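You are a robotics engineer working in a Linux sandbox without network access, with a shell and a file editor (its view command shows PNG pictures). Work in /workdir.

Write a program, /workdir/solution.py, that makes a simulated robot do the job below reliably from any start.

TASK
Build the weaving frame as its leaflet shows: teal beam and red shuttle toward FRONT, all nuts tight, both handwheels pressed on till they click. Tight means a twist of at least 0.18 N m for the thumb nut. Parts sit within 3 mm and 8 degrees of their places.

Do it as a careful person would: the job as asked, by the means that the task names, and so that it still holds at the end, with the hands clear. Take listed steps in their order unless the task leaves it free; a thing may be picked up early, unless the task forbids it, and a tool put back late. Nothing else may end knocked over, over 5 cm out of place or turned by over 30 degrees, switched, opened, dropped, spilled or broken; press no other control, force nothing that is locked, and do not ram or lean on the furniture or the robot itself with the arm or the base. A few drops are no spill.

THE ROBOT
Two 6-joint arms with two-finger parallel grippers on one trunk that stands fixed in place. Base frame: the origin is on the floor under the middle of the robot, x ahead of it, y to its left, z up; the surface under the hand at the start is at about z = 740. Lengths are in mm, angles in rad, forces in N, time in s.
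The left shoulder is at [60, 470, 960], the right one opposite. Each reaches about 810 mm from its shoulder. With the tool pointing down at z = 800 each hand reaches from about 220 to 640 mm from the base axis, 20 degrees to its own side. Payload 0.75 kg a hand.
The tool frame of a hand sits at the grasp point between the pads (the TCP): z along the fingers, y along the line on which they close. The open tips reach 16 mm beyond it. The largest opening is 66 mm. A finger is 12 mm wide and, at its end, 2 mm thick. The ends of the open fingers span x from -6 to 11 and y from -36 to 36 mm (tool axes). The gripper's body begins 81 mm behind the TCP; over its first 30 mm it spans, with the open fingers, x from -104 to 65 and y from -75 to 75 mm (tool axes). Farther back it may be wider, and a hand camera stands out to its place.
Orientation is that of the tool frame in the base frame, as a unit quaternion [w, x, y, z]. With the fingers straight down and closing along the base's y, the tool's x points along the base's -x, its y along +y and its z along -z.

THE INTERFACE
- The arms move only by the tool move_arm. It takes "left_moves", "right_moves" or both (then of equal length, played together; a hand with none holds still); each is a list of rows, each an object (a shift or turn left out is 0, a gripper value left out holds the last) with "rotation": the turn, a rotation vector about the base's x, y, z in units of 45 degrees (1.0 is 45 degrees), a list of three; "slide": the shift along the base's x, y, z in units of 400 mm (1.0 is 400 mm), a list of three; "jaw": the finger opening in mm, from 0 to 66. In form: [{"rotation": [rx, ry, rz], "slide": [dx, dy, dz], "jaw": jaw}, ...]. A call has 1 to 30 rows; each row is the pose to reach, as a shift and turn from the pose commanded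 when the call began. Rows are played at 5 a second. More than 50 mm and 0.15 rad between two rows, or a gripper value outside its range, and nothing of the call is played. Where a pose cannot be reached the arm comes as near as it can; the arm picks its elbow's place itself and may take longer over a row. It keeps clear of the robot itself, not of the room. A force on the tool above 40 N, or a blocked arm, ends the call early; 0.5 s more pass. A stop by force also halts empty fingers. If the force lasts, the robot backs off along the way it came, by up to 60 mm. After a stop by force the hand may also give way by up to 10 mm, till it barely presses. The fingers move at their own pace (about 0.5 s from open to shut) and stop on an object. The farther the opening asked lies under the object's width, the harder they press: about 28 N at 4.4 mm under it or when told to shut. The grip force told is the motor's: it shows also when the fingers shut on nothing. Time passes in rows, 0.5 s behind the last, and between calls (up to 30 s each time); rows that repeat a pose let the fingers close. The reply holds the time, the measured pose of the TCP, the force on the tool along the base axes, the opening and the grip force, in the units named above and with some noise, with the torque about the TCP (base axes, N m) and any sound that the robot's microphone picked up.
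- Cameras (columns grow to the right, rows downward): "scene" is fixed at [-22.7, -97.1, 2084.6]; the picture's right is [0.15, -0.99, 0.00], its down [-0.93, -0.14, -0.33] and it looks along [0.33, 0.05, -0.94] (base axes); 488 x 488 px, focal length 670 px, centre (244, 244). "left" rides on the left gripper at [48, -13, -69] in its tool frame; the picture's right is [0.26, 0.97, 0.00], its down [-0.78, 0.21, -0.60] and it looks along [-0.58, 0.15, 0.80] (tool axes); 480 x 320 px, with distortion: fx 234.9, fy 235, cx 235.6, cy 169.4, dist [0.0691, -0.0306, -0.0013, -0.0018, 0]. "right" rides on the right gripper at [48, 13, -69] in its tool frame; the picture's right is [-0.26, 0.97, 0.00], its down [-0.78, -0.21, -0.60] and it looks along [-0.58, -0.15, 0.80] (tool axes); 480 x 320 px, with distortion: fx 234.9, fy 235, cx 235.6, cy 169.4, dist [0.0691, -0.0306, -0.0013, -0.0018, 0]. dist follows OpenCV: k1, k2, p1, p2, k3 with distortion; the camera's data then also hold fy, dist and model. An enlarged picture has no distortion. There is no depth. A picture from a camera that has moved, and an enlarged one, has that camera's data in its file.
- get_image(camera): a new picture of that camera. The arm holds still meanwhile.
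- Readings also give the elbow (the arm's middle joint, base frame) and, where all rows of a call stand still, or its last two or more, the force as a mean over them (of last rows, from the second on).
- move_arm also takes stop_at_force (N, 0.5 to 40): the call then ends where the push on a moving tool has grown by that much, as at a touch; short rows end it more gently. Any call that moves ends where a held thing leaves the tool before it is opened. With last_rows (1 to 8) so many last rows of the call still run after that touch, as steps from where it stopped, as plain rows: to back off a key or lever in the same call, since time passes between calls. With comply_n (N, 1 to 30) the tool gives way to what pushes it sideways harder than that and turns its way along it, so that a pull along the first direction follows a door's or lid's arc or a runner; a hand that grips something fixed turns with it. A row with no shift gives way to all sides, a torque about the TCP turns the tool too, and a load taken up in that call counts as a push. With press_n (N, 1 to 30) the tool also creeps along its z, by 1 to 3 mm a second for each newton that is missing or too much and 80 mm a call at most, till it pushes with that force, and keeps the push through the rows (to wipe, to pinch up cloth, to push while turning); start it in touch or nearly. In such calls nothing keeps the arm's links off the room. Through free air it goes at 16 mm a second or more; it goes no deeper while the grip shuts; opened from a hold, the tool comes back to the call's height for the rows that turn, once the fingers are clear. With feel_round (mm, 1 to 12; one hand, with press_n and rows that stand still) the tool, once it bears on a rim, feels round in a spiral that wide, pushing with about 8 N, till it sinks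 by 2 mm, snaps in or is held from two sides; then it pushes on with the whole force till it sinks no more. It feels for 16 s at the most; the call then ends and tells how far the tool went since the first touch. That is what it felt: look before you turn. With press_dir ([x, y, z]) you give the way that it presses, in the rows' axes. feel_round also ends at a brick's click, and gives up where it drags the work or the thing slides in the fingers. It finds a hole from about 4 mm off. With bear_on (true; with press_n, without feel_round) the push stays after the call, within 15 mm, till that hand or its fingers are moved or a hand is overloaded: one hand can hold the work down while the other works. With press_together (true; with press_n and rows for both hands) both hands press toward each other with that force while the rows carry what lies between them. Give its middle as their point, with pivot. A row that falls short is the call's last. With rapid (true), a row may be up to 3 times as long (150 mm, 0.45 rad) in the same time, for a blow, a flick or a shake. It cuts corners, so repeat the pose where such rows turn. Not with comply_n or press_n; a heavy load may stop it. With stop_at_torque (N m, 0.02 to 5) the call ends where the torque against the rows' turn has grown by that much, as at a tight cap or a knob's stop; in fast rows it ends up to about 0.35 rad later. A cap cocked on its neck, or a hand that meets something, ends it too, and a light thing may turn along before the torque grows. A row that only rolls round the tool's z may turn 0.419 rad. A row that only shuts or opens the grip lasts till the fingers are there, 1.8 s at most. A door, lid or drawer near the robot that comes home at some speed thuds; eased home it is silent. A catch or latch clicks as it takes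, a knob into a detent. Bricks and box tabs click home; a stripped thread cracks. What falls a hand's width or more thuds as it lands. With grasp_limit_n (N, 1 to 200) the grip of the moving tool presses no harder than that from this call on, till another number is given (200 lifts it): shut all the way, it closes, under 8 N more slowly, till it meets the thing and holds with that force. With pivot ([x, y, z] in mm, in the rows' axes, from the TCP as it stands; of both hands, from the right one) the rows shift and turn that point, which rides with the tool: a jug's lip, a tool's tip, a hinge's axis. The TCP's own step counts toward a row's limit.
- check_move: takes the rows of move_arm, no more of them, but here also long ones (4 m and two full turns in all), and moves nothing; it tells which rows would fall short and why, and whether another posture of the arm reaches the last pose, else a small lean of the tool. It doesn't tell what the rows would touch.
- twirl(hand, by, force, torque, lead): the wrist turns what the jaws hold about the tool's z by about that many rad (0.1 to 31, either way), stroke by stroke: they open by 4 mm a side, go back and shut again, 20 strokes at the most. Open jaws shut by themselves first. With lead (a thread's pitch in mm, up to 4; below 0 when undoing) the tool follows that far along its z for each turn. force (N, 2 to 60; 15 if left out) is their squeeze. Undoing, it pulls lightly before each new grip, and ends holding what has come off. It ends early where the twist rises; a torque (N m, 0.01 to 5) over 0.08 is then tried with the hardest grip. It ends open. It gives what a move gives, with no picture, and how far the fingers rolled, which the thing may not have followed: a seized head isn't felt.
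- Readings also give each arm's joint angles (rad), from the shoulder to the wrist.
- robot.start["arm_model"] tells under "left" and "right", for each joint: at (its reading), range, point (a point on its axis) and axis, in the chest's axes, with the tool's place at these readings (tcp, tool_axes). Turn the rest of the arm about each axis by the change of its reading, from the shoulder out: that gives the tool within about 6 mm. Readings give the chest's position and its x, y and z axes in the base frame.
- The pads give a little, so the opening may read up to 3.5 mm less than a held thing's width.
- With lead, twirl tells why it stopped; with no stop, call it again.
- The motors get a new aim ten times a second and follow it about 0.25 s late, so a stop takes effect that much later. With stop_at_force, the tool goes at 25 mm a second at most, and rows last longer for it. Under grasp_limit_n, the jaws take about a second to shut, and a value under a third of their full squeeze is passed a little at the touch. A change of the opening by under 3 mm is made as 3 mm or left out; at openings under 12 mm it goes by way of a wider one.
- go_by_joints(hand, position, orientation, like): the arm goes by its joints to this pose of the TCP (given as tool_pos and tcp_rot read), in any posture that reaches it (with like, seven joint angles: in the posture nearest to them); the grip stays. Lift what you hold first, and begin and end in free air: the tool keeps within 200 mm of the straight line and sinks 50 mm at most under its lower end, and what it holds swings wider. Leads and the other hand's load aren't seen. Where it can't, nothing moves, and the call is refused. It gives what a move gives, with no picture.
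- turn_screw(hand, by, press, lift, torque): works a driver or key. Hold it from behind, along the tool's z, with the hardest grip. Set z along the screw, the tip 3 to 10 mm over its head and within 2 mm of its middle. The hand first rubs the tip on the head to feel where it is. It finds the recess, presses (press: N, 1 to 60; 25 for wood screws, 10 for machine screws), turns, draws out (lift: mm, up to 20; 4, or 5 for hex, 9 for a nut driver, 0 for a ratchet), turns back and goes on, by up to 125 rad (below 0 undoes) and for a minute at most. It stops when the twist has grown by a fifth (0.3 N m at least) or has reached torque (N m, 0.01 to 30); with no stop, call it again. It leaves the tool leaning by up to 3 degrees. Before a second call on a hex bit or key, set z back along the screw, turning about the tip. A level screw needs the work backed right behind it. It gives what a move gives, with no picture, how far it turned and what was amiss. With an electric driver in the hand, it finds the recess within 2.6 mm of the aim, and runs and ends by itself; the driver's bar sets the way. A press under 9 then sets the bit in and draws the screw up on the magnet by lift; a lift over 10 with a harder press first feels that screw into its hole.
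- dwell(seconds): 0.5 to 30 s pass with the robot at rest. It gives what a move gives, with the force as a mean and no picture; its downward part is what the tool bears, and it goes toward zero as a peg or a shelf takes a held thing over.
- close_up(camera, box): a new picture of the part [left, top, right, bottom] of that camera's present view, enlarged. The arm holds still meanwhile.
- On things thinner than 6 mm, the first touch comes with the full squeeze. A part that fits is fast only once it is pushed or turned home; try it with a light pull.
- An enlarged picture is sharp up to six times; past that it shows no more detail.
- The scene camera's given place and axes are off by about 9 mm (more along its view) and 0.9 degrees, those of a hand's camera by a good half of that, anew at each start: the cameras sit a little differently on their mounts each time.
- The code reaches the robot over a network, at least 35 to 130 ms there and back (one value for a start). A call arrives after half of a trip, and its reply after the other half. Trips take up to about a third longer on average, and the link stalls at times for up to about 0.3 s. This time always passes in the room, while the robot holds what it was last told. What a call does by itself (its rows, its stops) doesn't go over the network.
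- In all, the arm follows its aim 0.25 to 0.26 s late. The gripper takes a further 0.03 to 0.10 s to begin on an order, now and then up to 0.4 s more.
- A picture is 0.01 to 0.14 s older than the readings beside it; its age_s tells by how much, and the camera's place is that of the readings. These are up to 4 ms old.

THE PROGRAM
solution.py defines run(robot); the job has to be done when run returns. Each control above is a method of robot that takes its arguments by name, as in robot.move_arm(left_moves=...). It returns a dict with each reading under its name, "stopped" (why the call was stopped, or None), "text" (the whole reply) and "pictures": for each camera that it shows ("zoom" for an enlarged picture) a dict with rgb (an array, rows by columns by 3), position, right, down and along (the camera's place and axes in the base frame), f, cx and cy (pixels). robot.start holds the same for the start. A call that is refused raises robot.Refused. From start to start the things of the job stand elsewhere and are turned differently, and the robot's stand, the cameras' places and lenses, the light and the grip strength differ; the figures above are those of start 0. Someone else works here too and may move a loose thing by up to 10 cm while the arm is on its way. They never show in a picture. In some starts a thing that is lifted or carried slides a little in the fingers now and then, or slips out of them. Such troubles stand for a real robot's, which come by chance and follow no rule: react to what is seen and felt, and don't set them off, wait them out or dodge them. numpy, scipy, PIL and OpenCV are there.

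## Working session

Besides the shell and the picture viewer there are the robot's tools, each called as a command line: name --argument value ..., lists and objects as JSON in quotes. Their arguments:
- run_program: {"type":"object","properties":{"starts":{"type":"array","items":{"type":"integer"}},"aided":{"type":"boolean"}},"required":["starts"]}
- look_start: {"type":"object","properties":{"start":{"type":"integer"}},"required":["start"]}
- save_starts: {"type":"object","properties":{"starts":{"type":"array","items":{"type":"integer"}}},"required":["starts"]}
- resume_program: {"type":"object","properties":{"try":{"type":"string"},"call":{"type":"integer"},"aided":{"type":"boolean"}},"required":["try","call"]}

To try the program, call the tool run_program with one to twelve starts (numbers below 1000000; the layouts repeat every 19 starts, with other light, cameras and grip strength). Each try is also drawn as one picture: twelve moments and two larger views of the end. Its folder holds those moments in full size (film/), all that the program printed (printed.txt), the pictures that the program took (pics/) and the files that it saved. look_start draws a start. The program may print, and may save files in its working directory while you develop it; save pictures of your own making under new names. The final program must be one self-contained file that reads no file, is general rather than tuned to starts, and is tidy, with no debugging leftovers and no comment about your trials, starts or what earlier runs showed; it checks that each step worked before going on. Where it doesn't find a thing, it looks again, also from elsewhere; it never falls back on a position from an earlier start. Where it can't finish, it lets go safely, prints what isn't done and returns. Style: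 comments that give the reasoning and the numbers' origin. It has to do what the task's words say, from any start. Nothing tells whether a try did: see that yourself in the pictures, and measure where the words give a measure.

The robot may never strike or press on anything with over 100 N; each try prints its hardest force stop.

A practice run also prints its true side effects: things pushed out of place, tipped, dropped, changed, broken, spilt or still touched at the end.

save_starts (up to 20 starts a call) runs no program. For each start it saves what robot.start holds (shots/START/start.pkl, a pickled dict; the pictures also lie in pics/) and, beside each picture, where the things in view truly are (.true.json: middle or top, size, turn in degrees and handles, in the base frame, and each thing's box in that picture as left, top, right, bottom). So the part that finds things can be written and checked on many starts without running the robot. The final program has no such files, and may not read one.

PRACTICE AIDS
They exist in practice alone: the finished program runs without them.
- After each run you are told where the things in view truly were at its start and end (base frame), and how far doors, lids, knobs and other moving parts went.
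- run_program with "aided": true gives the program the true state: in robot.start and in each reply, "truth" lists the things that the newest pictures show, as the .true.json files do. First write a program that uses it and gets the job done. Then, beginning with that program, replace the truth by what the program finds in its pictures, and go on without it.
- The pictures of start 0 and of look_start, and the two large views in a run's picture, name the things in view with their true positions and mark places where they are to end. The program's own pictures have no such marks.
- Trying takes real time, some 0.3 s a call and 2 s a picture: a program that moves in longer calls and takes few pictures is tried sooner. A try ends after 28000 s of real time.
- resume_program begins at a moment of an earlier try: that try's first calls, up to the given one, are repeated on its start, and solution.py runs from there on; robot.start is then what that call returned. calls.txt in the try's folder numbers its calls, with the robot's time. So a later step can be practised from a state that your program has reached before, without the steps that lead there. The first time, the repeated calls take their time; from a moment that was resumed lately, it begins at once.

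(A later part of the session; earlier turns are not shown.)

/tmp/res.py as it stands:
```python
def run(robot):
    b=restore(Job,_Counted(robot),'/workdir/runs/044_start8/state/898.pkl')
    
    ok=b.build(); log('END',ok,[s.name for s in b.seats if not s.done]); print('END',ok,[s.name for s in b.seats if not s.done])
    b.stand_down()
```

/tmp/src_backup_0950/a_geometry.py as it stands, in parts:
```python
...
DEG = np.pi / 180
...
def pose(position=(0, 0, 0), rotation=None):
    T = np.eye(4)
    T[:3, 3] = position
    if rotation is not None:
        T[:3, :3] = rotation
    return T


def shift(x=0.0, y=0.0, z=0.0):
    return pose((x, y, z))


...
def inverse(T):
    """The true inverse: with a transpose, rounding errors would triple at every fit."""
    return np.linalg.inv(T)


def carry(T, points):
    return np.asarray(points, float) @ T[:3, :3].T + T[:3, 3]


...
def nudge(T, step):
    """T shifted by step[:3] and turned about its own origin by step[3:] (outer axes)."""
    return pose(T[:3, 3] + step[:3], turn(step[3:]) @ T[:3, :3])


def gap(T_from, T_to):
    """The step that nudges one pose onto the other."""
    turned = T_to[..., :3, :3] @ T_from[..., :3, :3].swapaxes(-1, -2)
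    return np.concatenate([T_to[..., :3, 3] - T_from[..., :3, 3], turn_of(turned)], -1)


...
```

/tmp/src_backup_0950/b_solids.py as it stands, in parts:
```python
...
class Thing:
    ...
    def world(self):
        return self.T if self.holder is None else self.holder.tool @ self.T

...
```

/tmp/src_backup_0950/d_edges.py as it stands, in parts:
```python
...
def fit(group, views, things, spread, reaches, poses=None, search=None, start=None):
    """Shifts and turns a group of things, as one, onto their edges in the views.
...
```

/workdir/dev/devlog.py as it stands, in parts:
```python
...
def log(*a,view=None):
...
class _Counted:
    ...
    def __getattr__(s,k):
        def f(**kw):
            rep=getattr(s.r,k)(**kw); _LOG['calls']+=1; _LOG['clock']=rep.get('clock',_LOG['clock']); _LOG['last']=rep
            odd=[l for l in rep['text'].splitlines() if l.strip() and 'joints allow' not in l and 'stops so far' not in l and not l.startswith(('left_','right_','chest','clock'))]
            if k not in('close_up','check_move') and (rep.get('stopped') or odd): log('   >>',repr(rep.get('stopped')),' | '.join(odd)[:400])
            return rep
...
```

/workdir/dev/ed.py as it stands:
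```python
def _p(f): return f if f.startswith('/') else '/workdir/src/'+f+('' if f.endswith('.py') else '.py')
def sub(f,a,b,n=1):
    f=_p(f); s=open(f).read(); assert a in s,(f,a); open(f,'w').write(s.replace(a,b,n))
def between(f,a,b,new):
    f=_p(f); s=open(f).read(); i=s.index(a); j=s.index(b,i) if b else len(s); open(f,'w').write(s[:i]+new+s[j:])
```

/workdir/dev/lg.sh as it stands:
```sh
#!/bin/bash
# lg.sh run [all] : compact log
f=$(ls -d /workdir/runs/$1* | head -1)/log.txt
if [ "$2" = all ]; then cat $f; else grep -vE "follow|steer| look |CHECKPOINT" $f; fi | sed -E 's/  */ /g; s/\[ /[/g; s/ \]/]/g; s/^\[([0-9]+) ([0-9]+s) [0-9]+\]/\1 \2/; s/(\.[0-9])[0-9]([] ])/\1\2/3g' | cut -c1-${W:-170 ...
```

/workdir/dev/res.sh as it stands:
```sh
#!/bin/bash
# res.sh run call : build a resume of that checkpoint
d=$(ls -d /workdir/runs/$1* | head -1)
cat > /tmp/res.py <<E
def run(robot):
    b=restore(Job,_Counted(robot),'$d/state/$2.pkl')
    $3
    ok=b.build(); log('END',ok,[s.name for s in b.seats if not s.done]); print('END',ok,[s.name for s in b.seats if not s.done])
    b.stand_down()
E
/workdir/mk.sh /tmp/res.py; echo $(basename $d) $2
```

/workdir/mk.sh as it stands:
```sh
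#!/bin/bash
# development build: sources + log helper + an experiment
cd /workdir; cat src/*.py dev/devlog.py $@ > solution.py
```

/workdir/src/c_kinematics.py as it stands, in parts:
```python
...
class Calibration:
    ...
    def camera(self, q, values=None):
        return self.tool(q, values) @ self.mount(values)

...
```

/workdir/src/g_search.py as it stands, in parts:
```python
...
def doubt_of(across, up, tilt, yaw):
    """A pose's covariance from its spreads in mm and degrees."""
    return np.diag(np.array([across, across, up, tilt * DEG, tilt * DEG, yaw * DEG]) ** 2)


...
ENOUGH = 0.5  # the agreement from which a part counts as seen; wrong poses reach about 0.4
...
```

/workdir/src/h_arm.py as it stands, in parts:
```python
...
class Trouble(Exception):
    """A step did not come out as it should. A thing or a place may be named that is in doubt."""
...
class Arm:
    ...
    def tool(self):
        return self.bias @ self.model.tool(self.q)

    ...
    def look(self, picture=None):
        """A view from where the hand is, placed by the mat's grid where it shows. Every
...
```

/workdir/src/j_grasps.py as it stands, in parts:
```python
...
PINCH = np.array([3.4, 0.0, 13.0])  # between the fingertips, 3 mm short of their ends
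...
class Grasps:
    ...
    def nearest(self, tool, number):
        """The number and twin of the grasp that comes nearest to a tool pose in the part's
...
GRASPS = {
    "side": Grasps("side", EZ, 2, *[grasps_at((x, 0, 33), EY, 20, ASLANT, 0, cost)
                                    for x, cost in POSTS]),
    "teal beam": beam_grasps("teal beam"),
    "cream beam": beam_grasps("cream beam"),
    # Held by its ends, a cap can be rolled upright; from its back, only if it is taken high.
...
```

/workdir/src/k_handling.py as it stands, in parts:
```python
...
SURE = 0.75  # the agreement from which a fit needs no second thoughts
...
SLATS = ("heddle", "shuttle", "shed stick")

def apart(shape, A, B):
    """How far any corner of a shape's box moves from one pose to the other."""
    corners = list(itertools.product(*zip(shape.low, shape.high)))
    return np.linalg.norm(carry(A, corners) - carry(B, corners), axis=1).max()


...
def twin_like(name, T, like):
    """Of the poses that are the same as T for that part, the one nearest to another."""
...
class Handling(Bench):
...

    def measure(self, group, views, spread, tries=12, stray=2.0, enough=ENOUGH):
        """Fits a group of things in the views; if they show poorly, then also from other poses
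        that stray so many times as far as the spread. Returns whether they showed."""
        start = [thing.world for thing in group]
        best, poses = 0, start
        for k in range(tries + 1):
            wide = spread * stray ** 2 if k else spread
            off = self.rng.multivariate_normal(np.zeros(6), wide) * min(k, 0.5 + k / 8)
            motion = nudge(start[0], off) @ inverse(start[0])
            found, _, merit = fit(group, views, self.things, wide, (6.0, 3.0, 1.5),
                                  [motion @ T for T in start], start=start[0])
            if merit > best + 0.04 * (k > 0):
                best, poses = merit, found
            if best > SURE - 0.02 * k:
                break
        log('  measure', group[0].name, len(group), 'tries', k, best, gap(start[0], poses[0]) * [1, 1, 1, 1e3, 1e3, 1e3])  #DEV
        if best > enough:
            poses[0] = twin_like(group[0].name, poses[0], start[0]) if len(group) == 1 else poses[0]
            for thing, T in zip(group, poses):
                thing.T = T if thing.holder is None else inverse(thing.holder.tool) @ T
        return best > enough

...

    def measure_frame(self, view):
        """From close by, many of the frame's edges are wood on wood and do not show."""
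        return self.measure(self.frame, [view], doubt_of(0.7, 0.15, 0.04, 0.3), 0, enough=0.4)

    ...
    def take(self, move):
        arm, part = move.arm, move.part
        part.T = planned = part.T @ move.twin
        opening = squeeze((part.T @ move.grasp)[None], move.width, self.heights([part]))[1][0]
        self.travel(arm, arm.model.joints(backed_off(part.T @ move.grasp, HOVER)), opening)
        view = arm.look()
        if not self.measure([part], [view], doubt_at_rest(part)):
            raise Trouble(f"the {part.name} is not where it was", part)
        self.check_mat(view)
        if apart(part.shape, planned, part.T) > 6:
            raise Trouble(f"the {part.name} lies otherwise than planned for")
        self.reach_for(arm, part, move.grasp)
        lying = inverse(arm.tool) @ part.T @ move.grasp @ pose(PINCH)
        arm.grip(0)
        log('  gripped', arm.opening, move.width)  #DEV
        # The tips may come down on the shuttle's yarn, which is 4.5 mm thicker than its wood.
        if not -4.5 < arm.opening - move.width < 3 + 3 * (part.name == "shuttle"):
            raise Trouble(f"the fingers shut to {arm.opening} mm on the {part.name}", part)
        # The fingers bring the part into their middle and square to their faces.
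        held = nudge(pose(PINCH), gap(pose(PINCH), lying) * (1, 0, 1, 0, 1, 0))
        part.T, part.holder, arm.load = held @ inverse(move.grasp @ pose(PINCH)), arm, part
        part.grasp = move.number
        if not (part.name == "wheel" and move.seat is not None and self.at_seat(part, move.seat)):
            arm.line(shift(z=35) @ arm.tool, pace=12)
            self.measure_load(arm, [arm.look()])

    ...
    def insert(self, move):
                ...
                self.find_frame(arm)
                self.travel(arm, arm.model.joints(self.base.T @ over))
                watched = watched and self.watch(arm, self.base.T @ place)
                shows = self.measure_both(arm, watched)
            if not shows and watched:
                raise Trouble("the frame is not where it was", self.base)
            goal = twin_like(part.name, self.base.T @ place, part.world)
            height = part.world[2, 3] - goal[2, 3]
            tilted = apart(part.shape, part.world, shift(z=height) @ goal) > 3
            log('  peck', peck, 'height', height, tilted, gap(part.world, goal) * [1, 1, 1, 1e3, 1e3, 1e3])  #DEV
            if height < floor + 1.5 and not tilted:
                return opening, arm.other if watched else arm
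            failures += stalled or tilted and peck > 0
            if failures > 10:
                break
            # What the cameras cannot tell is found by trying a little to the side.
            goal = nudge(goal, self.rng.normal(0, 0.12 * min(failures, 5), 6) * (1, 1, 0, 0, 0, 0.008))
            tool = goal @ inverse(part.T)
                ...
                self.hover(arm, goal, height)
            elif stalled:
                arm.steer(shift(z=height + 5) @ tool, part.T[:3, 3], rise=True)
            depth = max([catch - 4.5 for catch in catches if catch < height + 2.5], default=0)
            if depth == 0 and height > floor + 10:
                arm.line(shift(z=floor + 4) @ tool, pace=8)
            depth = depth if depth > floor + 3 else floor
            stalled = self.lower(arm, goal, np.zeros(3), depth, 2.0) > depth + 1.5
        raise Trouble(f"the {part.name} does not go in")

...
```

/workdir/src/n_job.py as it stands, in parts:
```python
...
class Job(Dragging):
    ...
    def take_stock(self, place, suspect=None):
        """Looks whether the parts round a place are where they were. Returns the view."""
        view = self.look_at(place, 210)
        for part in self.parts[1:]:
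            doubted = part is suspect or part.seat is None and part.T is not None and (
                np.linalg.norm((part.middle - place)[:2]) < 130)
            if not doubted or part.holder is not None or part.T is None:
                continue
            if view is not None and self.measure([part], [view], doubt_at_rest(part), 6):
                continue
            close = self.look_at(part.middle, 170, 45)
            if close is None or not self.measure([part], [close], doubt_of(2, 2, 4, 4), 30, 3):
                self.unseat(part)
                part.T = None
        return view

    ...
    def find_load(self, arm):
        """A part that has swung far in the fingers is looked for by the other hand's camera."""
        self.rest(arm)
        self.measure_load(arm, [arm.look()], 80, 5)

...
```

View /workdir/pics/a.png

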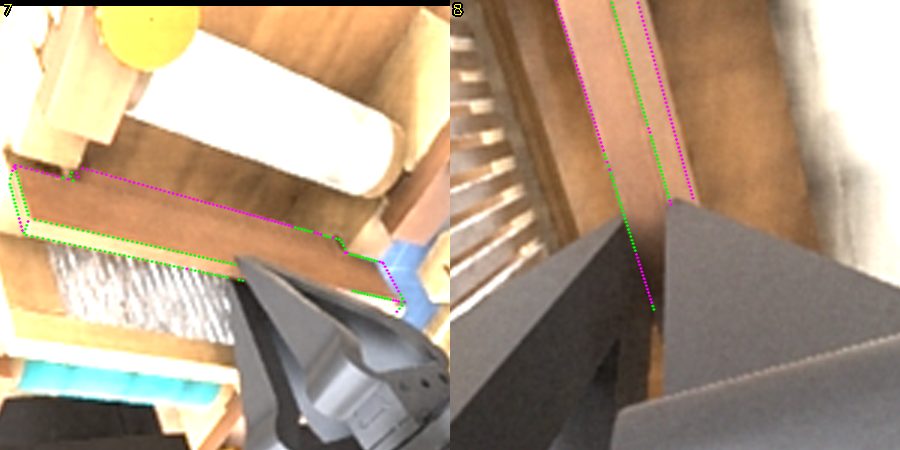

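```bash
cd /workdir; W=150 dev/lg.sh 047 all | grep "peck\|measure shed\|TROUBLE\|MOVE\|PLAN\|watch" | sed -n 18,100p | sed 's/measure shed stick 1 tries/m/' | cut -d' ' -f3- | paste -sd' ' | sed 's/ m /\n m /g; s/ TROUBLE/\nTROUBLE/g; s/ MOVE/\nMOVE/g' | cut -c1-170
```

```text
peck 6 height 11.39 False [-0.92 0.1 -11.3 -2.3 7.1 1.7]
 m 8 0.61 [-0.06 -0.1 0.1 -8.2 1.1 0.1] peck 7 height 11.49 False [-0.83 0.2 -11.4 3.1 5.3 2.5]
 m 6 0.64 [-0.1 -0.2 0.88 -14.2 4.4 4.2] peck 8 height 12.14 False [0.03 0.1 -12.1 13.8 1.8 1.9]
 m 7 0.62 [0.03 0.0 0.1 5.1 -2.6 -6.8] peck 9 height 12.17 False [-0.25 0.0 -12.1 15.8 12.8 1.1]
 m 7 0.62 [0.07 0.4 -1.1 15.6 -0.8 7.5] peck 10 height 10.96 False [-0.13 -0.4 -10.9 -3.9 8.7 3.3]
 m 9 0.59 [-0.06 -0.5 -0.1 0.6 -2.3 -5.2] peck 11 height 10.8 False [-0.48 0.01 -10.8 -7.4 14.4 1.6]
 m 8 0.61 [-0.06 0.0 0.3 -5.9 2.6 2.9] peck 12 height 11.0 False [-0. -0.09 -11. 2.65 12.6 -3.6]
 m 7 0.62 [-0.06 -0.2 0.7 -19.2 3.5 -1.4] peck 13 height 11.67 False [-0.07 -0.0 -11.6 15.0 11.6 -2.7]
TROUBLE the shed stick does not go in
MOVE shed stick right 3.8 to [30. 0.] lean [0. -0.26 -0.97] watch 108 [4.23] [[0.49 0.4 -0.7]]
 m 5 0.66 [0.14 0.6 -0.7 18.9 -4.3 -4.3] peck 0 height 37.02 False [-1.14 -0. -37.0 -13.4 2.9 4.7]
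 m 8 0.6 [0.12 0.38 -0.4 2.6 -0. -0.0] peck 1 height 12.22 False [1.28 -1.1 -12.2 13.7 -9.2 -5.6]
 m 12 0.49 [0.08 0.3 0.4 16.1 -3.4 12.0] peck 2 height 11.31 False [0.53 -0.6 -11.3 6.8 9.4 -11.3]
 m 6 0.63 [-0.17 -0.3 0.0 -1.1 1.6 -3.8] peck 3 height 11.53 False [-0.5 -0.5 -11.53 6.8 12.7 -1.5]
 m 6 0.64 [-0.5 -2.3 0.17 -1.9 -1.9 -8.3] peck 4 height 11.61 False [0.41 1.7 -11.6 8.3 12.4 2.4]
 m 6 0.64 [-0.04 -0.0 -0.3 9.4 0.2 7.5] peck 5 height 11.32 False [-0.75 1.7 -11.3 -4.0 15.3 -5.4]
 m 7 0.63 [-0.21 -0.5 0.0 -5.4 3.0 3.9] peck 6 height 11.13 False [-0.5 1.77 -11.1 -11.7 -0.8 -1.0]
 m 8 0.61 [-0. -0.27 0.1 -13.2 0.1 -5.8] peck 7 height 10.92 False [0.77 1.2 -10.9 -13.9 -5.4 20.0]
 m 7 0.62 [0.11 0.5 0.1 -2.4 -1.0 -7.1] peck 8 height 11.2 False [-0.41 1.02 -11.2 -10.8 0.6 7.9]
 m 9 0.59 [-0.07 0. 0.0 -0.9 1.5 2.9] peck 9 height 11.1 False [-0.97 0.92 -11.1 -13.7 -4.8 -0.6]
 m 12 0.49 [-0.1 -0.86 0.0 -11.4 -1.8 -3.3] peck 10 height 10.95 False [-0.32 1.2 -10.9 -14.6 -12.5 9.1]
 m 9 0.58 [-0.02 0.0 0.1 -5.5 2.3 -4.2] peck 11 height 11.06 False [-0.6 1.13 -11.0 -13.4 -11.8 4.3]
 m 10 0.57 [-0.04 0.1 0.1 -0.3 0.9 0.2] peck 12 height 11.04 False [-0.74 0.8 -11.0 -19.2 -16.7 3.7]
TROUBLE the shed stick does not go in
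MOVE shed stick right 4.3 to [30. 0.] lean [0. -0.26 -0.97] watch 95 [4.31] [[0.47 0.5 -0.6]]
 m 8 0.61 [0.11 0.5 0.4 -9.3 1.9 0.8] peck 0 height 40.13 False [-0.68 -1.8 -40.1 15.9 -2.8 -2.7]
 m 6 0.65 [0. 0.69 0.4 33.6 -3.0 10.0] peck 1 height 15.58 True [-1.43 0.4 -15.5 -35.1 11.0 -8.2]
 m 7 0.62 [0.06 0.6 -0.5 40.2 -6.1 1.6] peck 2 height 13.15 False [0.17 0.5 -13.1 -31.1 -1.2 1.7]
 m 8 0.6 [-0.03 -0.39 0.0 -26.2 3.0 -6.4] peck 3 height 11.23 False [-0.68 -0.2 -11.2 -7.0 -1.4 3.9]
 m 8 0.61 [-0.21 -1.0 -2.9 -50.8 9.4 0.7] peck 4 height 8.12 True [-0.56 0.8 -8.1 41.9 -9.2 -0.9]
 m 5 0.65 [0.22 0.8 2.5 58.2 -8.8 5.1] peck 5 height 17.59 True [-0.38 -0.6 -17.5 -47.3 4.6 -10.1]
 m 11 0.54 [-0.72 -2.9 -0.3 -77.8 13.7 -3.7] peck 6 height 14.2 True [1.08 2.66 -14.2 80.3 -16.8 -4.9]
 m 10 0.56 [0.43 2.0 1.4 62.6 -13.3 0.4] peck 7 height 16.75 True [-1.04 -3.7 -16.7 -65.1 11.7 -2.2]
 m 7 0.62 [0.13 1.4 0.5 51.2 -3.2 14.3] peck 8 height 15.83 True [-1.32 0.2 -15.8 -42.2 -0.0 -10.2]
 m 6 0.63 [0.01 -0.1 0.1 -1.0 -0.5 -2.5] peck 9 height 15.88 False [-0.78 0.5 -15.8 7.9 1.5 6.5]
 m 6 0.63 [0.01 0.0 -0.6 9.8 -1.0 2.] peck 10 height 11.14 False [-0.39 0.1 -11.1 -5.6 -0.8 4.1]
 m 6 0.64 [0.01 -0.1 0.0 -6.6 1.7 0.0] peck 11 height 11.17 False [-0.64 0.0 -11.1 -7.5 -1.8 2.5]
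 m 7 0.62 [-0.01 -0.0 0.0 1.0 1.2 5.5] peck 12 height 11.18 False [-1.13 0.1 -11.1 -9.7 -0.9 -2.5]
 m 7 0.61 [0.15 0.7 0.0 -13.1 3.0 -1.1] peck 13 height 11.02 False [-0.16 -1.2 -11.0 -16.1 -23.2 19.6]
TROUBLE the shed stick does not go in
MOVE shed stick right 4.8 to [30. 0.] lean [0. -0.26 -0.97] watch 80 [4.78] [[0.43 0.6 -0.6]]
 m 5 0.65 [-0.21 -1.1 0.0 -13.4 -0.4 -10.9] peck 0 height 38.82 True [-2.75 0.5 -38.8 16.7 0.7 14.2]
 m 9 0.59 [-0.26 -1.0 0.9 -20.5 2.0 -0.8] peck 1 height 13.13 False [0.33 0.7 -13.1 30.2 5.4 0.7]
 m 9 0.58 [0.19 0.3 -1.0 29.1 -2.5 9.6]
```

```bash
cd /workdir/dev; cat > /tmp/e9.py <<'EOF'
from ed import *
between('k_handling','    def measure(self, group','    def measure_frame(','''    def measure(self, group, views, spread, tries=12, enough=ENOUGH):
        """Fits a group of things in the views; if they show poorly, then also from poses
        round about. Returns whether they showed."""
        start = [thing.world for thing in group]
        best = (-np.inf, 0, start)
        for k in range(tries + 1):
            wide = spread * (4 if k else 1)
            off = self.rng.multivariate_normal(np.zeros(6), wide) * min(k, 0.5 + k / 8)
            motion = nudge(start[0], off) @ inverse(start[0])
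            poses, _, merit = fit(group, views, self.things, wide, (6.0, 3.0, 1.5),
                                  [motion @ T for T in start], start=start[0])
            if len(group) == 1:
                poses[0] = twin_like(group[0].name, poses[0], start[0])
            # An unlikely pose has to agree with the pictures clearly better than a likely one.
            off = gap(start[0], poses[0])
            score = merit - 0.04 * (k > 0) - min(0.008 * off @ np.linalg.solve(spread, off), 0.12)
            best = max(best, (score, merit, poses), key=lambda entry: entry[0])
            if best[1] > SURE - 0.02 * k:
                break
        log('  measure', group[0].name, len(group), 'tries', k, best[1], gap(start[0], best[2][0]) * [1, 1, 1, 1e3, 1e3, 1e3])  #DEV
        if best[1] > enough:
            for thing, T in zip(group, best[2]):
                thing.T = T if thing.holder is None else inverse(thing.holder.tool) @ T
        return best[1] > enough

    def measure_load(self, arm, views, doubt=1.0, enough=ENOUGH):
        """A held part may slide between the fingers and swing about their closing line; else
        they keep it in their middle and square to their faces."""
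        part, axes = arm.load, arm.tool[:3, :3]
        grasp = GRASPS[part.name].poses[part.grasp] @ pose(PINCH)
        part.T = nudge(pose(PINCH), gap(pose(PINCH), part.T @ grasp) * (1, 0, 1, 0, 1, 0)) @ inverse(grasp)
        lever = part.world[:3, 3] - carry(arm.tool, PINCH)
        slopes = np.block([[axes, np.cross(axes.T, lever).T], [np.zeros((3, 3)), axes]])
        # A nut's tilt hardly shows, and its weight has no lever to swing it.
        swings = [0.5, 0.7, 1.0] if part.name == "nut" else [0.8, 3.0, 0.6] if part.name in SLATS else [1.5, 3.0, 1.0]
        spread = slopes @ np.diag(np.r_[1.5, 0.5, 1.5, np.array(swings) * DEG] ** 2) @ slopes.T
        if not self.measure([part], views, spread * doubt ** 2, int(12 * doubt ** 2), enough):
            raise Trouble(f"the {part.name} does not show in the hand", part)
        part.grasp, twin = GRASPS[part.name].nearest(inverse(part.T), part.grasp)
        part.T = part.T @ twin

''')
sub('k_handling','''        lying = inverse(arm.tool) @ part.T @ move.grasp @ pose(PINCH)
''','''        lying = inverse(arm.tool) @ part.T
''')
between('k_handling','        # The fingers bring the part into their middle','        if not (part.name == "wheel" and move.seat','''        part.T, part.grasp, part.holder, arm.load = lying, move.number, arm, part
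''')
sub('k_handling','''            tilted = apart(part.shape, part.world, shift(z=height) @ goal) > 3
''','''            # Once it is past all catches, only an end that has stayed up matters.
            weights = (0.4, 0.4, 1) if height < catches[-1] - 3 else 1
            tilted = apart(part.shape, part.world, shift(z=height) @ goal, weights) > 3
''')
sub('k_handling','''def apart(shape, A, B):''','''def apart(shape, A, B, weights=1):''')
sub('k_handling','''np.linalg.norm(carry(A, corners) - carry(B, corners), axis=1).max()''','''np.linalg.norm((carry(A, corners) - carry(B, corners)) * weights, axis=1).max()''')
sub('n_job','doubt_of(2, 2, 4, 4), 30, 3)','doubt_of(3, 3, 6, 6), 30)')
sub('n_job','self.measure_load(arm, [arm.look()], 80, 5)','self.measure_load(arm, [arm.look()], 2.5)')
sub('n_job','''"""A part that has swung far in the fingers is looked for by the other hand's camera."""''','''"""Looks for a part that has swung far in the fingers, against a plain background."""''')
sub('k_handling','''raise Trouble(f"the {part.name} does not go in")''','''raise Trouble(f"the {part.name} does not go in", part)''')
sub('/workdir/dev/devlog.py','''        def f(**kw):
''','''        def f(**kw):
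            if _tm.time()-_T0>_LOG.get('limit',7000): log('OUT OF TIME'); raise RuntimeError('dev time limit')
''')
EOF
PYTHONPATH=. python /tmp/e9.py; grep -n "self.measure(\|measure_load(" ../src/*.py | cut -c1-170; cd ..; dev/res.sh 044 898 "_LOG['limit']=700"
```

```text
../src/k_handling.py:113:    def measure_load(self, arm, views, doubt=1.0, enough=ENOUGH):
../src/k_handling.py:124:        if not self.measure([part], views, spread * doubt ** 2, int(12 * doubt ** 2), enough):
../src/k_handling.py:131:        return self.measure(self.frame, [view], doubt_of(0.7, 0.15, 0.04, 0.3), 0, enough=0.4)
../src/k_handling.py:190:        if not self.measure([part], [view], doubt_at_rest(part)):
../src/k_handling.py:205:            self.measure_load(arm, [arm.look()])
../src/k_handling.py:254:        self.measure_load(arm, [view])
../src/k_handling.py:261:        if not self.measure([part], [arm.look()], doubt_at_rest(part, 2.5)):
../src/k_handling.py:301:        self.measure_load(arm, views, enough=0.38)  # against the frame, wood shows poorly
../src/k_handling.py:368:        shows = self.measure([part], views, doubt_at_rest(part, 1.2) + doubt_of(0, 1.3, 0, 0))
../src/l_fastening.py:102:        shows = self.measure([nut], [view], doubt_of(1, 1.5, 0.3, 0.3), 4)
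../src/l_fastening.py:180:            self.measure_load(arm, [view])
../src/m_dragging.py:277:        self.measure(self.frame, [arm.look()], doubt_of(2, 0.15, 0.04, 2))
../src/n_job.py:150:            if view is not None and self.measure([part], [view], doubt_at_rest(part), 6):
../src/n_job.py:153:            if close is None or not self.measure([part], [close], doubt_of(3, 3, 6, 6), 30):
../src/n_job.py:184:        self.measure_load(arm, [arm.look()], 2.5)
044_start8 898
```

resume_program --try "044_start8" --call 898

```text
start 8: the program ran to its end; ended at 1484 s after 105 calls; force stops 0; side effects: none; picture: runs/048_start8/film.png
truly, at the start (base frame, mm): frame base middle [415.0, 20.0, 790.0], turned -90.0 degrees; frame side middle [420.0, 175.0, 771.0], turned -91.0 degrees; frame side middle [420.0, 237.0, 771.0], turned -89.0 degrees; teal cloth beam middle [407.0, -232.0, 771.0], turned 0.0 degrees; cream warp beam middle [473.0, -232.0, 771.0], turned 0.0 degrees; bearing cap middle [320.0, 298.0, 760.0], turned -103.0 degrees; bearing cap middle [505.0, 404.0, 750.0], turned 76.0 degrees; bearing cap middle [397.0, 361.0, 760.0], turned 168.0 degrees; bearing cap middle [523.0, 290.0, 759.0], turned -51.0 degrees; heddle middle [528.0, -225.0, 796.0], turned -90.0 degrees; shed stick middle [352.0, -225.0, 773.0], turned -90.0 degrees; red stick shuttle middle [305.0, -225.0, 773.0], turned -90.0 degrees; handwheel middle [246.0, -130.0, 772.0], turned -161.0 degrees; handwheel middle [246.0, -200.0, 772.0], turned -161.0 degrees; thumb nut middle [255.0, 290.0, 757.0], turned -90.0 degrees; thumb nut middle [255.0, 228.0, 757.0], turned -90.0 degrees
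truly, at the end (base frame, mm): frame base middle [331.0, 27.0, 790.0], turned -102.0 degrees; frame side middle [316.0, -42.0, 787.0], turned -102.0 degrees; frame side middle [347.0, 95.0, 787.0], turned -102.0 degrees; teal cloth beam middle [266.0, 34.0, 796.0], turned -11.0 degrees; cream warp beam middle [394.0, 6.0, 796.0], turned -10.0 degrees; bearing cap middle [238.0, -25.0, 813.0], turned 78.0 degrees; bearing cap middle [394.0, -60.0, 813.0], turned -99.0 degrees; bearing cap middle [268.0, 111.0, 813.0], turned 77.0 degrees; bearing cap middle [424.0, 78.0, 813.0], turned -102.0 degrees; heddle middle [331.0, 27.0, 816.0], turned -103.0 degrees; shed stick middle [361.0, 21.0, 806.0], turned -102.0 degrees; red stick shuttle middle [302.0, 32.0, 806.0], turned -103.0 degrees; handwheel middle [377.0, -76.0, 796.0], turned 167.0 degrees; handwheel middle [247.0, -48.0, 796.0], turned 167.0 degrees; thumb nut middle [410.0, -62.0, 830.0], turned -22.0 degrees; thumb nut middle [439.0, 75.0, 830.0], turned 8.0 degrees
END True []
```

```bash
cd /workdir; W=150 dev/lg.sh 048 all | grep -v "steer\|follow\|look\|measure base" | tail -62 | grep -v "measure .* 1 tries 0 0.[6-9]"
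```

```text
939 1374s peck 2 height 4.85 False [0.28 -0.6 -4.8 1.2 2.0 6.5]
942 1378s measure shed stick 1 tries 5 0.66 [-0.42 0.4 -0.3 -0.3 -6.5 -5.2]
942 1378s SEATED? shed stick True 1.22 [-0.42 0.4 -0.3 -0.3 -6.5 -5.2]
942 1378s CHECKPOINT 942
942 1378s MOVE shuttle right 3.54 to [-30. 0.] lean [0. 0. -1.]
947 1396s odd 0.0
951 1400s reached [-0.07 0.32 1.1]
952 1401s gripped 9.9 6
954 1402s measure shuttle 1 tries 4 0.68 [-0.87 -0.1 0.2 -7.9 15.5 -3.1]
955 1407s watch 36 [3.2] [[-0.62 0.35 -0.7]]
959 1418s measure shuttle 1 tries 5 0.66 [0.09 0.6 -1.0 10.6 -10.3 -1.6]
959 1418s peck 0 height 44.44 False [0.82 -0.6 -44.4 -17.6 26.2 -5.4]
973 1431s lowered 15.92 of 15.5 owed 1.68 [-0.4 -1.1 -15.9 2.3 -7.1 2.5] [0.1 -0.1 1.2]
975 1431s measure shuttle 1 tries 7 0.61 [-0.2 -0.63 0.1 -3.0 -9.2 -1.7]
975 1431s peck 1 height 15.91 False [-1.07 -0.9 -15.9 4.6 -6.6 -1.0]
981 1438s lowered 5.7 of 7.0 owed 0.04 [0.9 1.4 -5.7 17.66 -14.4 -0.1] [-3.4 -6.8 0.6]
983 1438s measure shuttle 1 tries 6 0.63 [0.05 0.5 0.0 16.9 -16.9 -3.2]
983 1438s peck 2 height 5.79 False [-0.22 0.5 -5.7 -0.1 -6.7 1.2]
986 1442s measure shuttle 1 tries 5 0.66 [0.14 -0.1 0.5 -9.5 -34.4 -9.2]
986 1442s SEATED? shuttle True 1.68 [0.14 -0.1 0.5 -9.5 -34.4 -9.2]
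986 1442s CHECKPOINT 986
990 1456s frame 0.77 [0.1 -0.13 0.3 -8.3 -2.9 -8.7]
994 1462s SEATED? side True 1.51 [-0.12 -0.0 -0.0 3.0 -1.6 11.2]
994 1462s SEATED? side True 1.5 [0.19 -0.05 -0.9 2.1 -0.2 9.1]
994 1462s SEATED? teal beam True 2.38 [-0.15 -1.1 -1.9 -1.1 0.2 -1.5]
994 1462s SEATED? cream beam True 1.66 [0.48 -0.7 -0.9 0.0 -0.0 5.8]
994 1462s SEATED? cap True 0.62 [0.22 -0.3 0.2 6.4 -0.7 5.7]
994 1462s SEATED? cap True 2.36 [-0.26 -0.9 -1.3 10.2 0.0 -15.6]
994 1462s measure cap 1 tries 3 0.69 [0.23 -0.4 -0.3 7.2 -1.2 35.2]
994 1462s SEATED? cap True 2.18 [0.23 -0.4 -0.3 7.2 -1.2 35.2]
994 1462s SEATED? cap True 1.12 [0.14 0.0 -0.6 0.1 -3.3 18.1]
994 1462s measure nut 1 tries 12 0.36 [1.15 -1.0 0.3 9.4 12.9 -0.]
994 1462s SEATED? nut False 0.0 [0. 0. 0. 0. 0. 0.]
997 1470s SEATED? nut True 0.41 [0.27 -0.0 0.1 4.6 0.4 0.]
997 1470s measure nut 1 tries 3 0.69 [-0.39 -0.1 0.1 6.8 -1.2 0.]
997 1470s SEATED? nut True 0.53 [-0.39 -0.1 0.1 6.8 -1.2 0.]
997 1470s SEATED? nut True 0.78 [0.51 0.5 -0.1 -2.9 -1.7 -0.]
997 1470s measure nut 1 tries 1 0.75 [-0.2 0.54 0.1 -2.3 -1.9 -0.]
997 1470s SEATED? nut True 0.67 [-0.2 0.54 0.1 -2.3 -1.9 -0.]
997 1470s measure wheel 1 tries 3 0.71 [-0.99 -0.6 0.4 21.1 -4.6 -2.5]
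997 1470s SEATED? wheel True 1.64 [-0.99 -0.6 0.4 21.1 -4.6 -2.5]
997 1470s SEATED? wheel True 1.36 [-0.5 -0.66 0.0 25.4 -5.5 -1.4]
997 1470s measure heddle 1 tries 2 0.75 [-4.2 1.18 0.0 4.0 51.5 -8.2]
997 1470s SEATED? heddle True 5.37 [-4.2 1.18 0.0 4.0 51.5 -8.2]
1000 1477s measure heddle 1 tries 2 0.85 [0.72 -0.7 0.7 -5.1 -16.4 -3.6]
1000 1477s SEATED? heddle True 1.52 [0.72 -0.7 0.7 -5.1 -16.4 -3.6]
1000 1477s measure shuttle 1 tries 7 0.63 [0.37 -0.2 -1.2 -4.0 -28.2 -5.8]
1000 1477s SEATED? shuttle True 1.78 [0.37 -0.2 -1.2 -4.0 -28.2 -5.8]
1000 1477s measure shed stick 1 tries 11 0.53 [0.33 0.4 -0.7 2.5 6.8 0.5]
1000 1477s SEATED? shed stick True 1.08 [0.33 0.4 -0.7 2.5 6.8 0.5]
1000 1477s END True []
```

View /workdir/runs/048_start8/film.png

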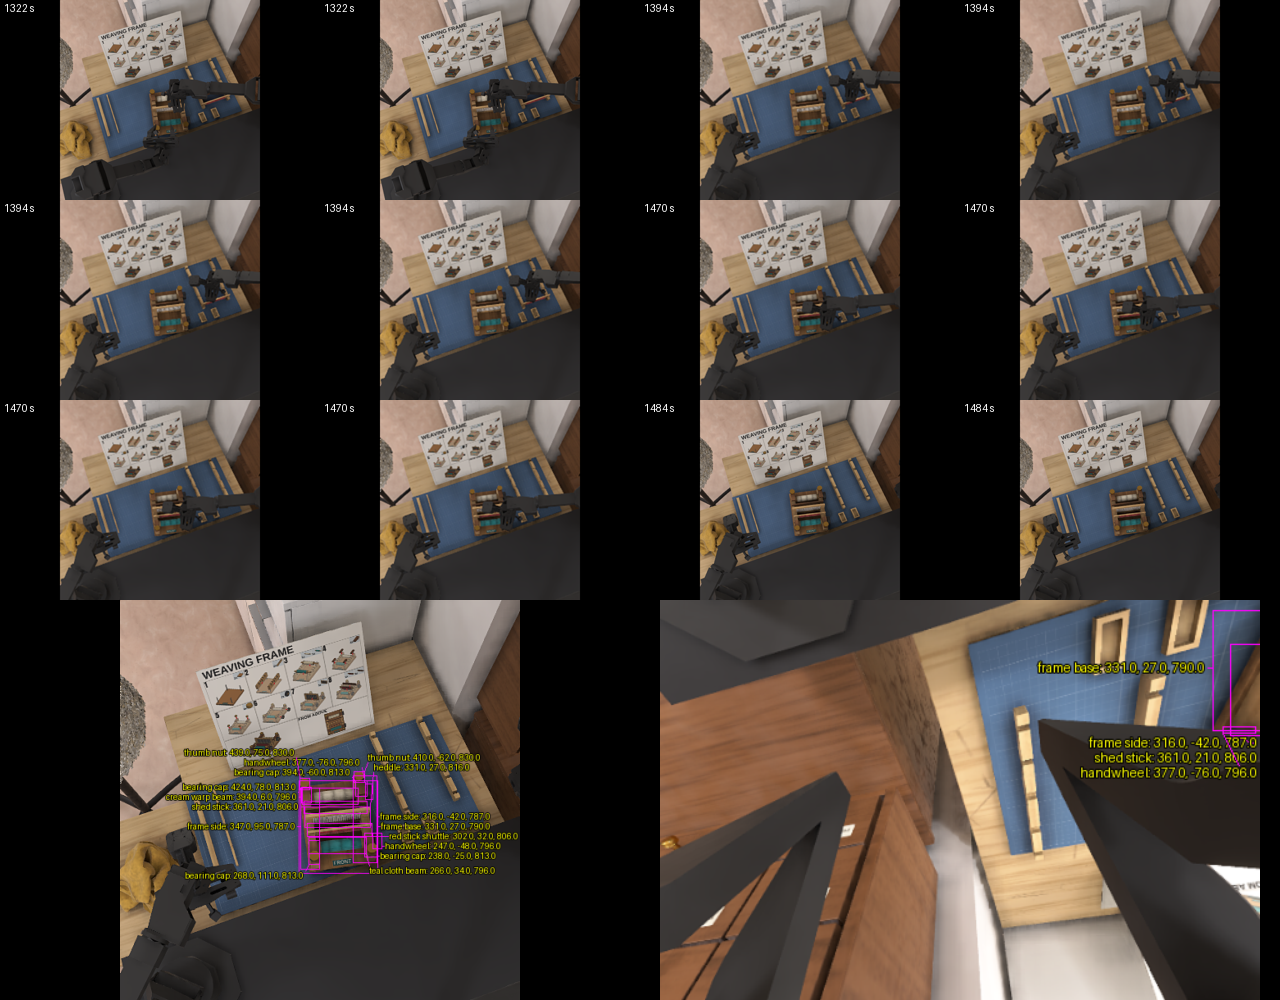

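```bash
cd /workdir; cat mk.sh; wc -l src/*.py dev/devlog.py; cat dev/devlog.py; ls runs 2>/dev/null | tail -3; ls
```

```text
#!/bin/bash
# development build: sources + log helper + an experiment
cd /workdir; cat src/*.py dev/devlog.py $@ > solution.py
    82 src/a_geometry.py
    97 src/b_solids.py
    99 src/b_things.py
   124 src/c_kinematics.py
   292 src/d_edges.py
   228 src/e_locate.py
   105 src/f_room.py
   182 src/g_search.py
   301 src/h_arm.py
   195 src/i_bench.py
   250 src/j_grasps.py
   385 src/k_handling.py
   205 src/l_fastening.py
   279 src/m_dragging.py
   244 src/n_job.py
    44 dev/devlog.py
  3112 total
import pickle as _pk, time as _tm, os as _os
np.set_printoptions(suppress=True,linewidth=200)
_LOGF=open('log.txt','w'); _T0=_tm.time(); _LOG=dict(n=0,calls=0,clock=0.,last=None)
def log(*a,view=None):
    if view is not None:
        _LOG['n']+=1; view.number=_LOG['n']; a=(f'#{view.number}',)+a
        _os.makedirs('views',exist_ok=True)
        b=_LOG.get('bench')
        _pk.dump(dict(rgb=cv2.imencode('.png',np.clip(np.rint(view.rgb/view.tint),0,255).astype(np.uint8))[1],tint=view.tint,f=view.f,centre=view.centre,T=view.T,
          things=[(t.name,t.T) for t in b.things if t.holder is None] if b else [],
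          riders=[(t.name,T,2*t.shape.solids[1].corners[0,1] if t.name=='fingers' else None) for t,T in view.riders]),open(f'views/{view.number:03d}.pkl','wb'))
    print(f'[{_LOG["calls"]} {_LOG["clock"]:.0f}s {_tm.time()-_T0:.0f}]',*[round(float(x),2) if isinstance(x,(float,np.floating)) else np.round(x,2) if isinstance(x,np.ndarray) else x for x in a],flush=True,file=_LOGF)
class _Counted:
    def __init__(s,r): s.r=r; s.start=r.start; s.Refused=r.Refused
    def __getattr__(s,k):
        def f(**kw):
            if _tm.time()-_T0>_LOG.get('limit',7000): log('OUT OF TIME'); raise RuntimeError('dev time limit')
            rep=getattr(s.r,k)(**kw); _LOG['calls']+=1; _LOG['clock']=rep.get('clock',_LOG['clock']); _LOG['last']=rep
            odd=[l for l in rep['text'].splitlines() if l.strip() and 'joints allow' not in l and 'stops so far' not in l and not l.startswith(('left_','right_','chest','clock'))]
            if k not in('close_up','check_move') and (rep.get('stopped') or odd): log('   >>',repr(rep.get('stopped')),' | '.join(odd)[:400])
            return rep
        return f
def checkpoint(b):
    _os.makedirs('state',exist_ok=True)
    d=dict(calls=_LOG['calls'],parts=[{k:(v.name if k=='holder' and v else b.seats.index(v) if k=='seat' and v else v) for k,v in p.__dict__.items() if k!='shape'} for p in b.parts],
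      arms=[dict(model=a.model.__dict__,aim=a.aim,bias=a.bias,tint=a.tint,q=a.q) for a in b.arms],
      done=[s.done for s in b.seats],tried=[s.tried for s in b.seats],
      extra={k:v for k,v in b.__dict__.items() if isinstance(v,(np.ndarray,int,float))})
    _pk.dump(d,open(f'state/{_LOG["calls"]}.pkl','wb')); log('CHECKPOINT',_LOG['calls'])
def restore(cls,robot,path):
    d=_pk.load(open(path,'rb')); robot.start['pictures']={'scene':None}
    g=globals(); old=g['find_mat']; g['find_mat']=lambda *a:pose((480,0,749)); b=cls(robot); g['find_mat']=old
    for a,s in zip(b.arms,d['arms']):
        a.model.__dict__.update(s['model']); a.aim,a.bias,a.tint,a.q=s['aim'],s['bias'],s['tint'],s['q']
        if a.aim.shape!=(6,): a.assume(0)
    for p,s in zip(b.parts,d['parts']):
        p.__dict__.update(s)
        if p.T is not None: p.T=pose(p.T[:3,3],Rotation.from_matrix(p.T[:3,:3]).as_matrix())
        if p.holder: p.holder=[a for a in b.arms if a.name==p.holder][0]; p.holder.load=p
        if p.seat is not None: p.seat=b.seats[p.seat]; p.seat.part=p
    for s,f in zip(b.seats,d.get('done',[s.part is not None for s in b.seats])): s.done=f
    for s,f in zip(b.seats,d.get('tried',[])): s.tried=f
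    b.surveyed=True; b.__dict__.update(d['extra']); _LOG['calls']=d['calls']; _LOG['bench']=b
    return b
046_start8
047_start8
048_start8
dev
mk.sh
mont.py
pics
runs
shots
solution.py
src
start0
```

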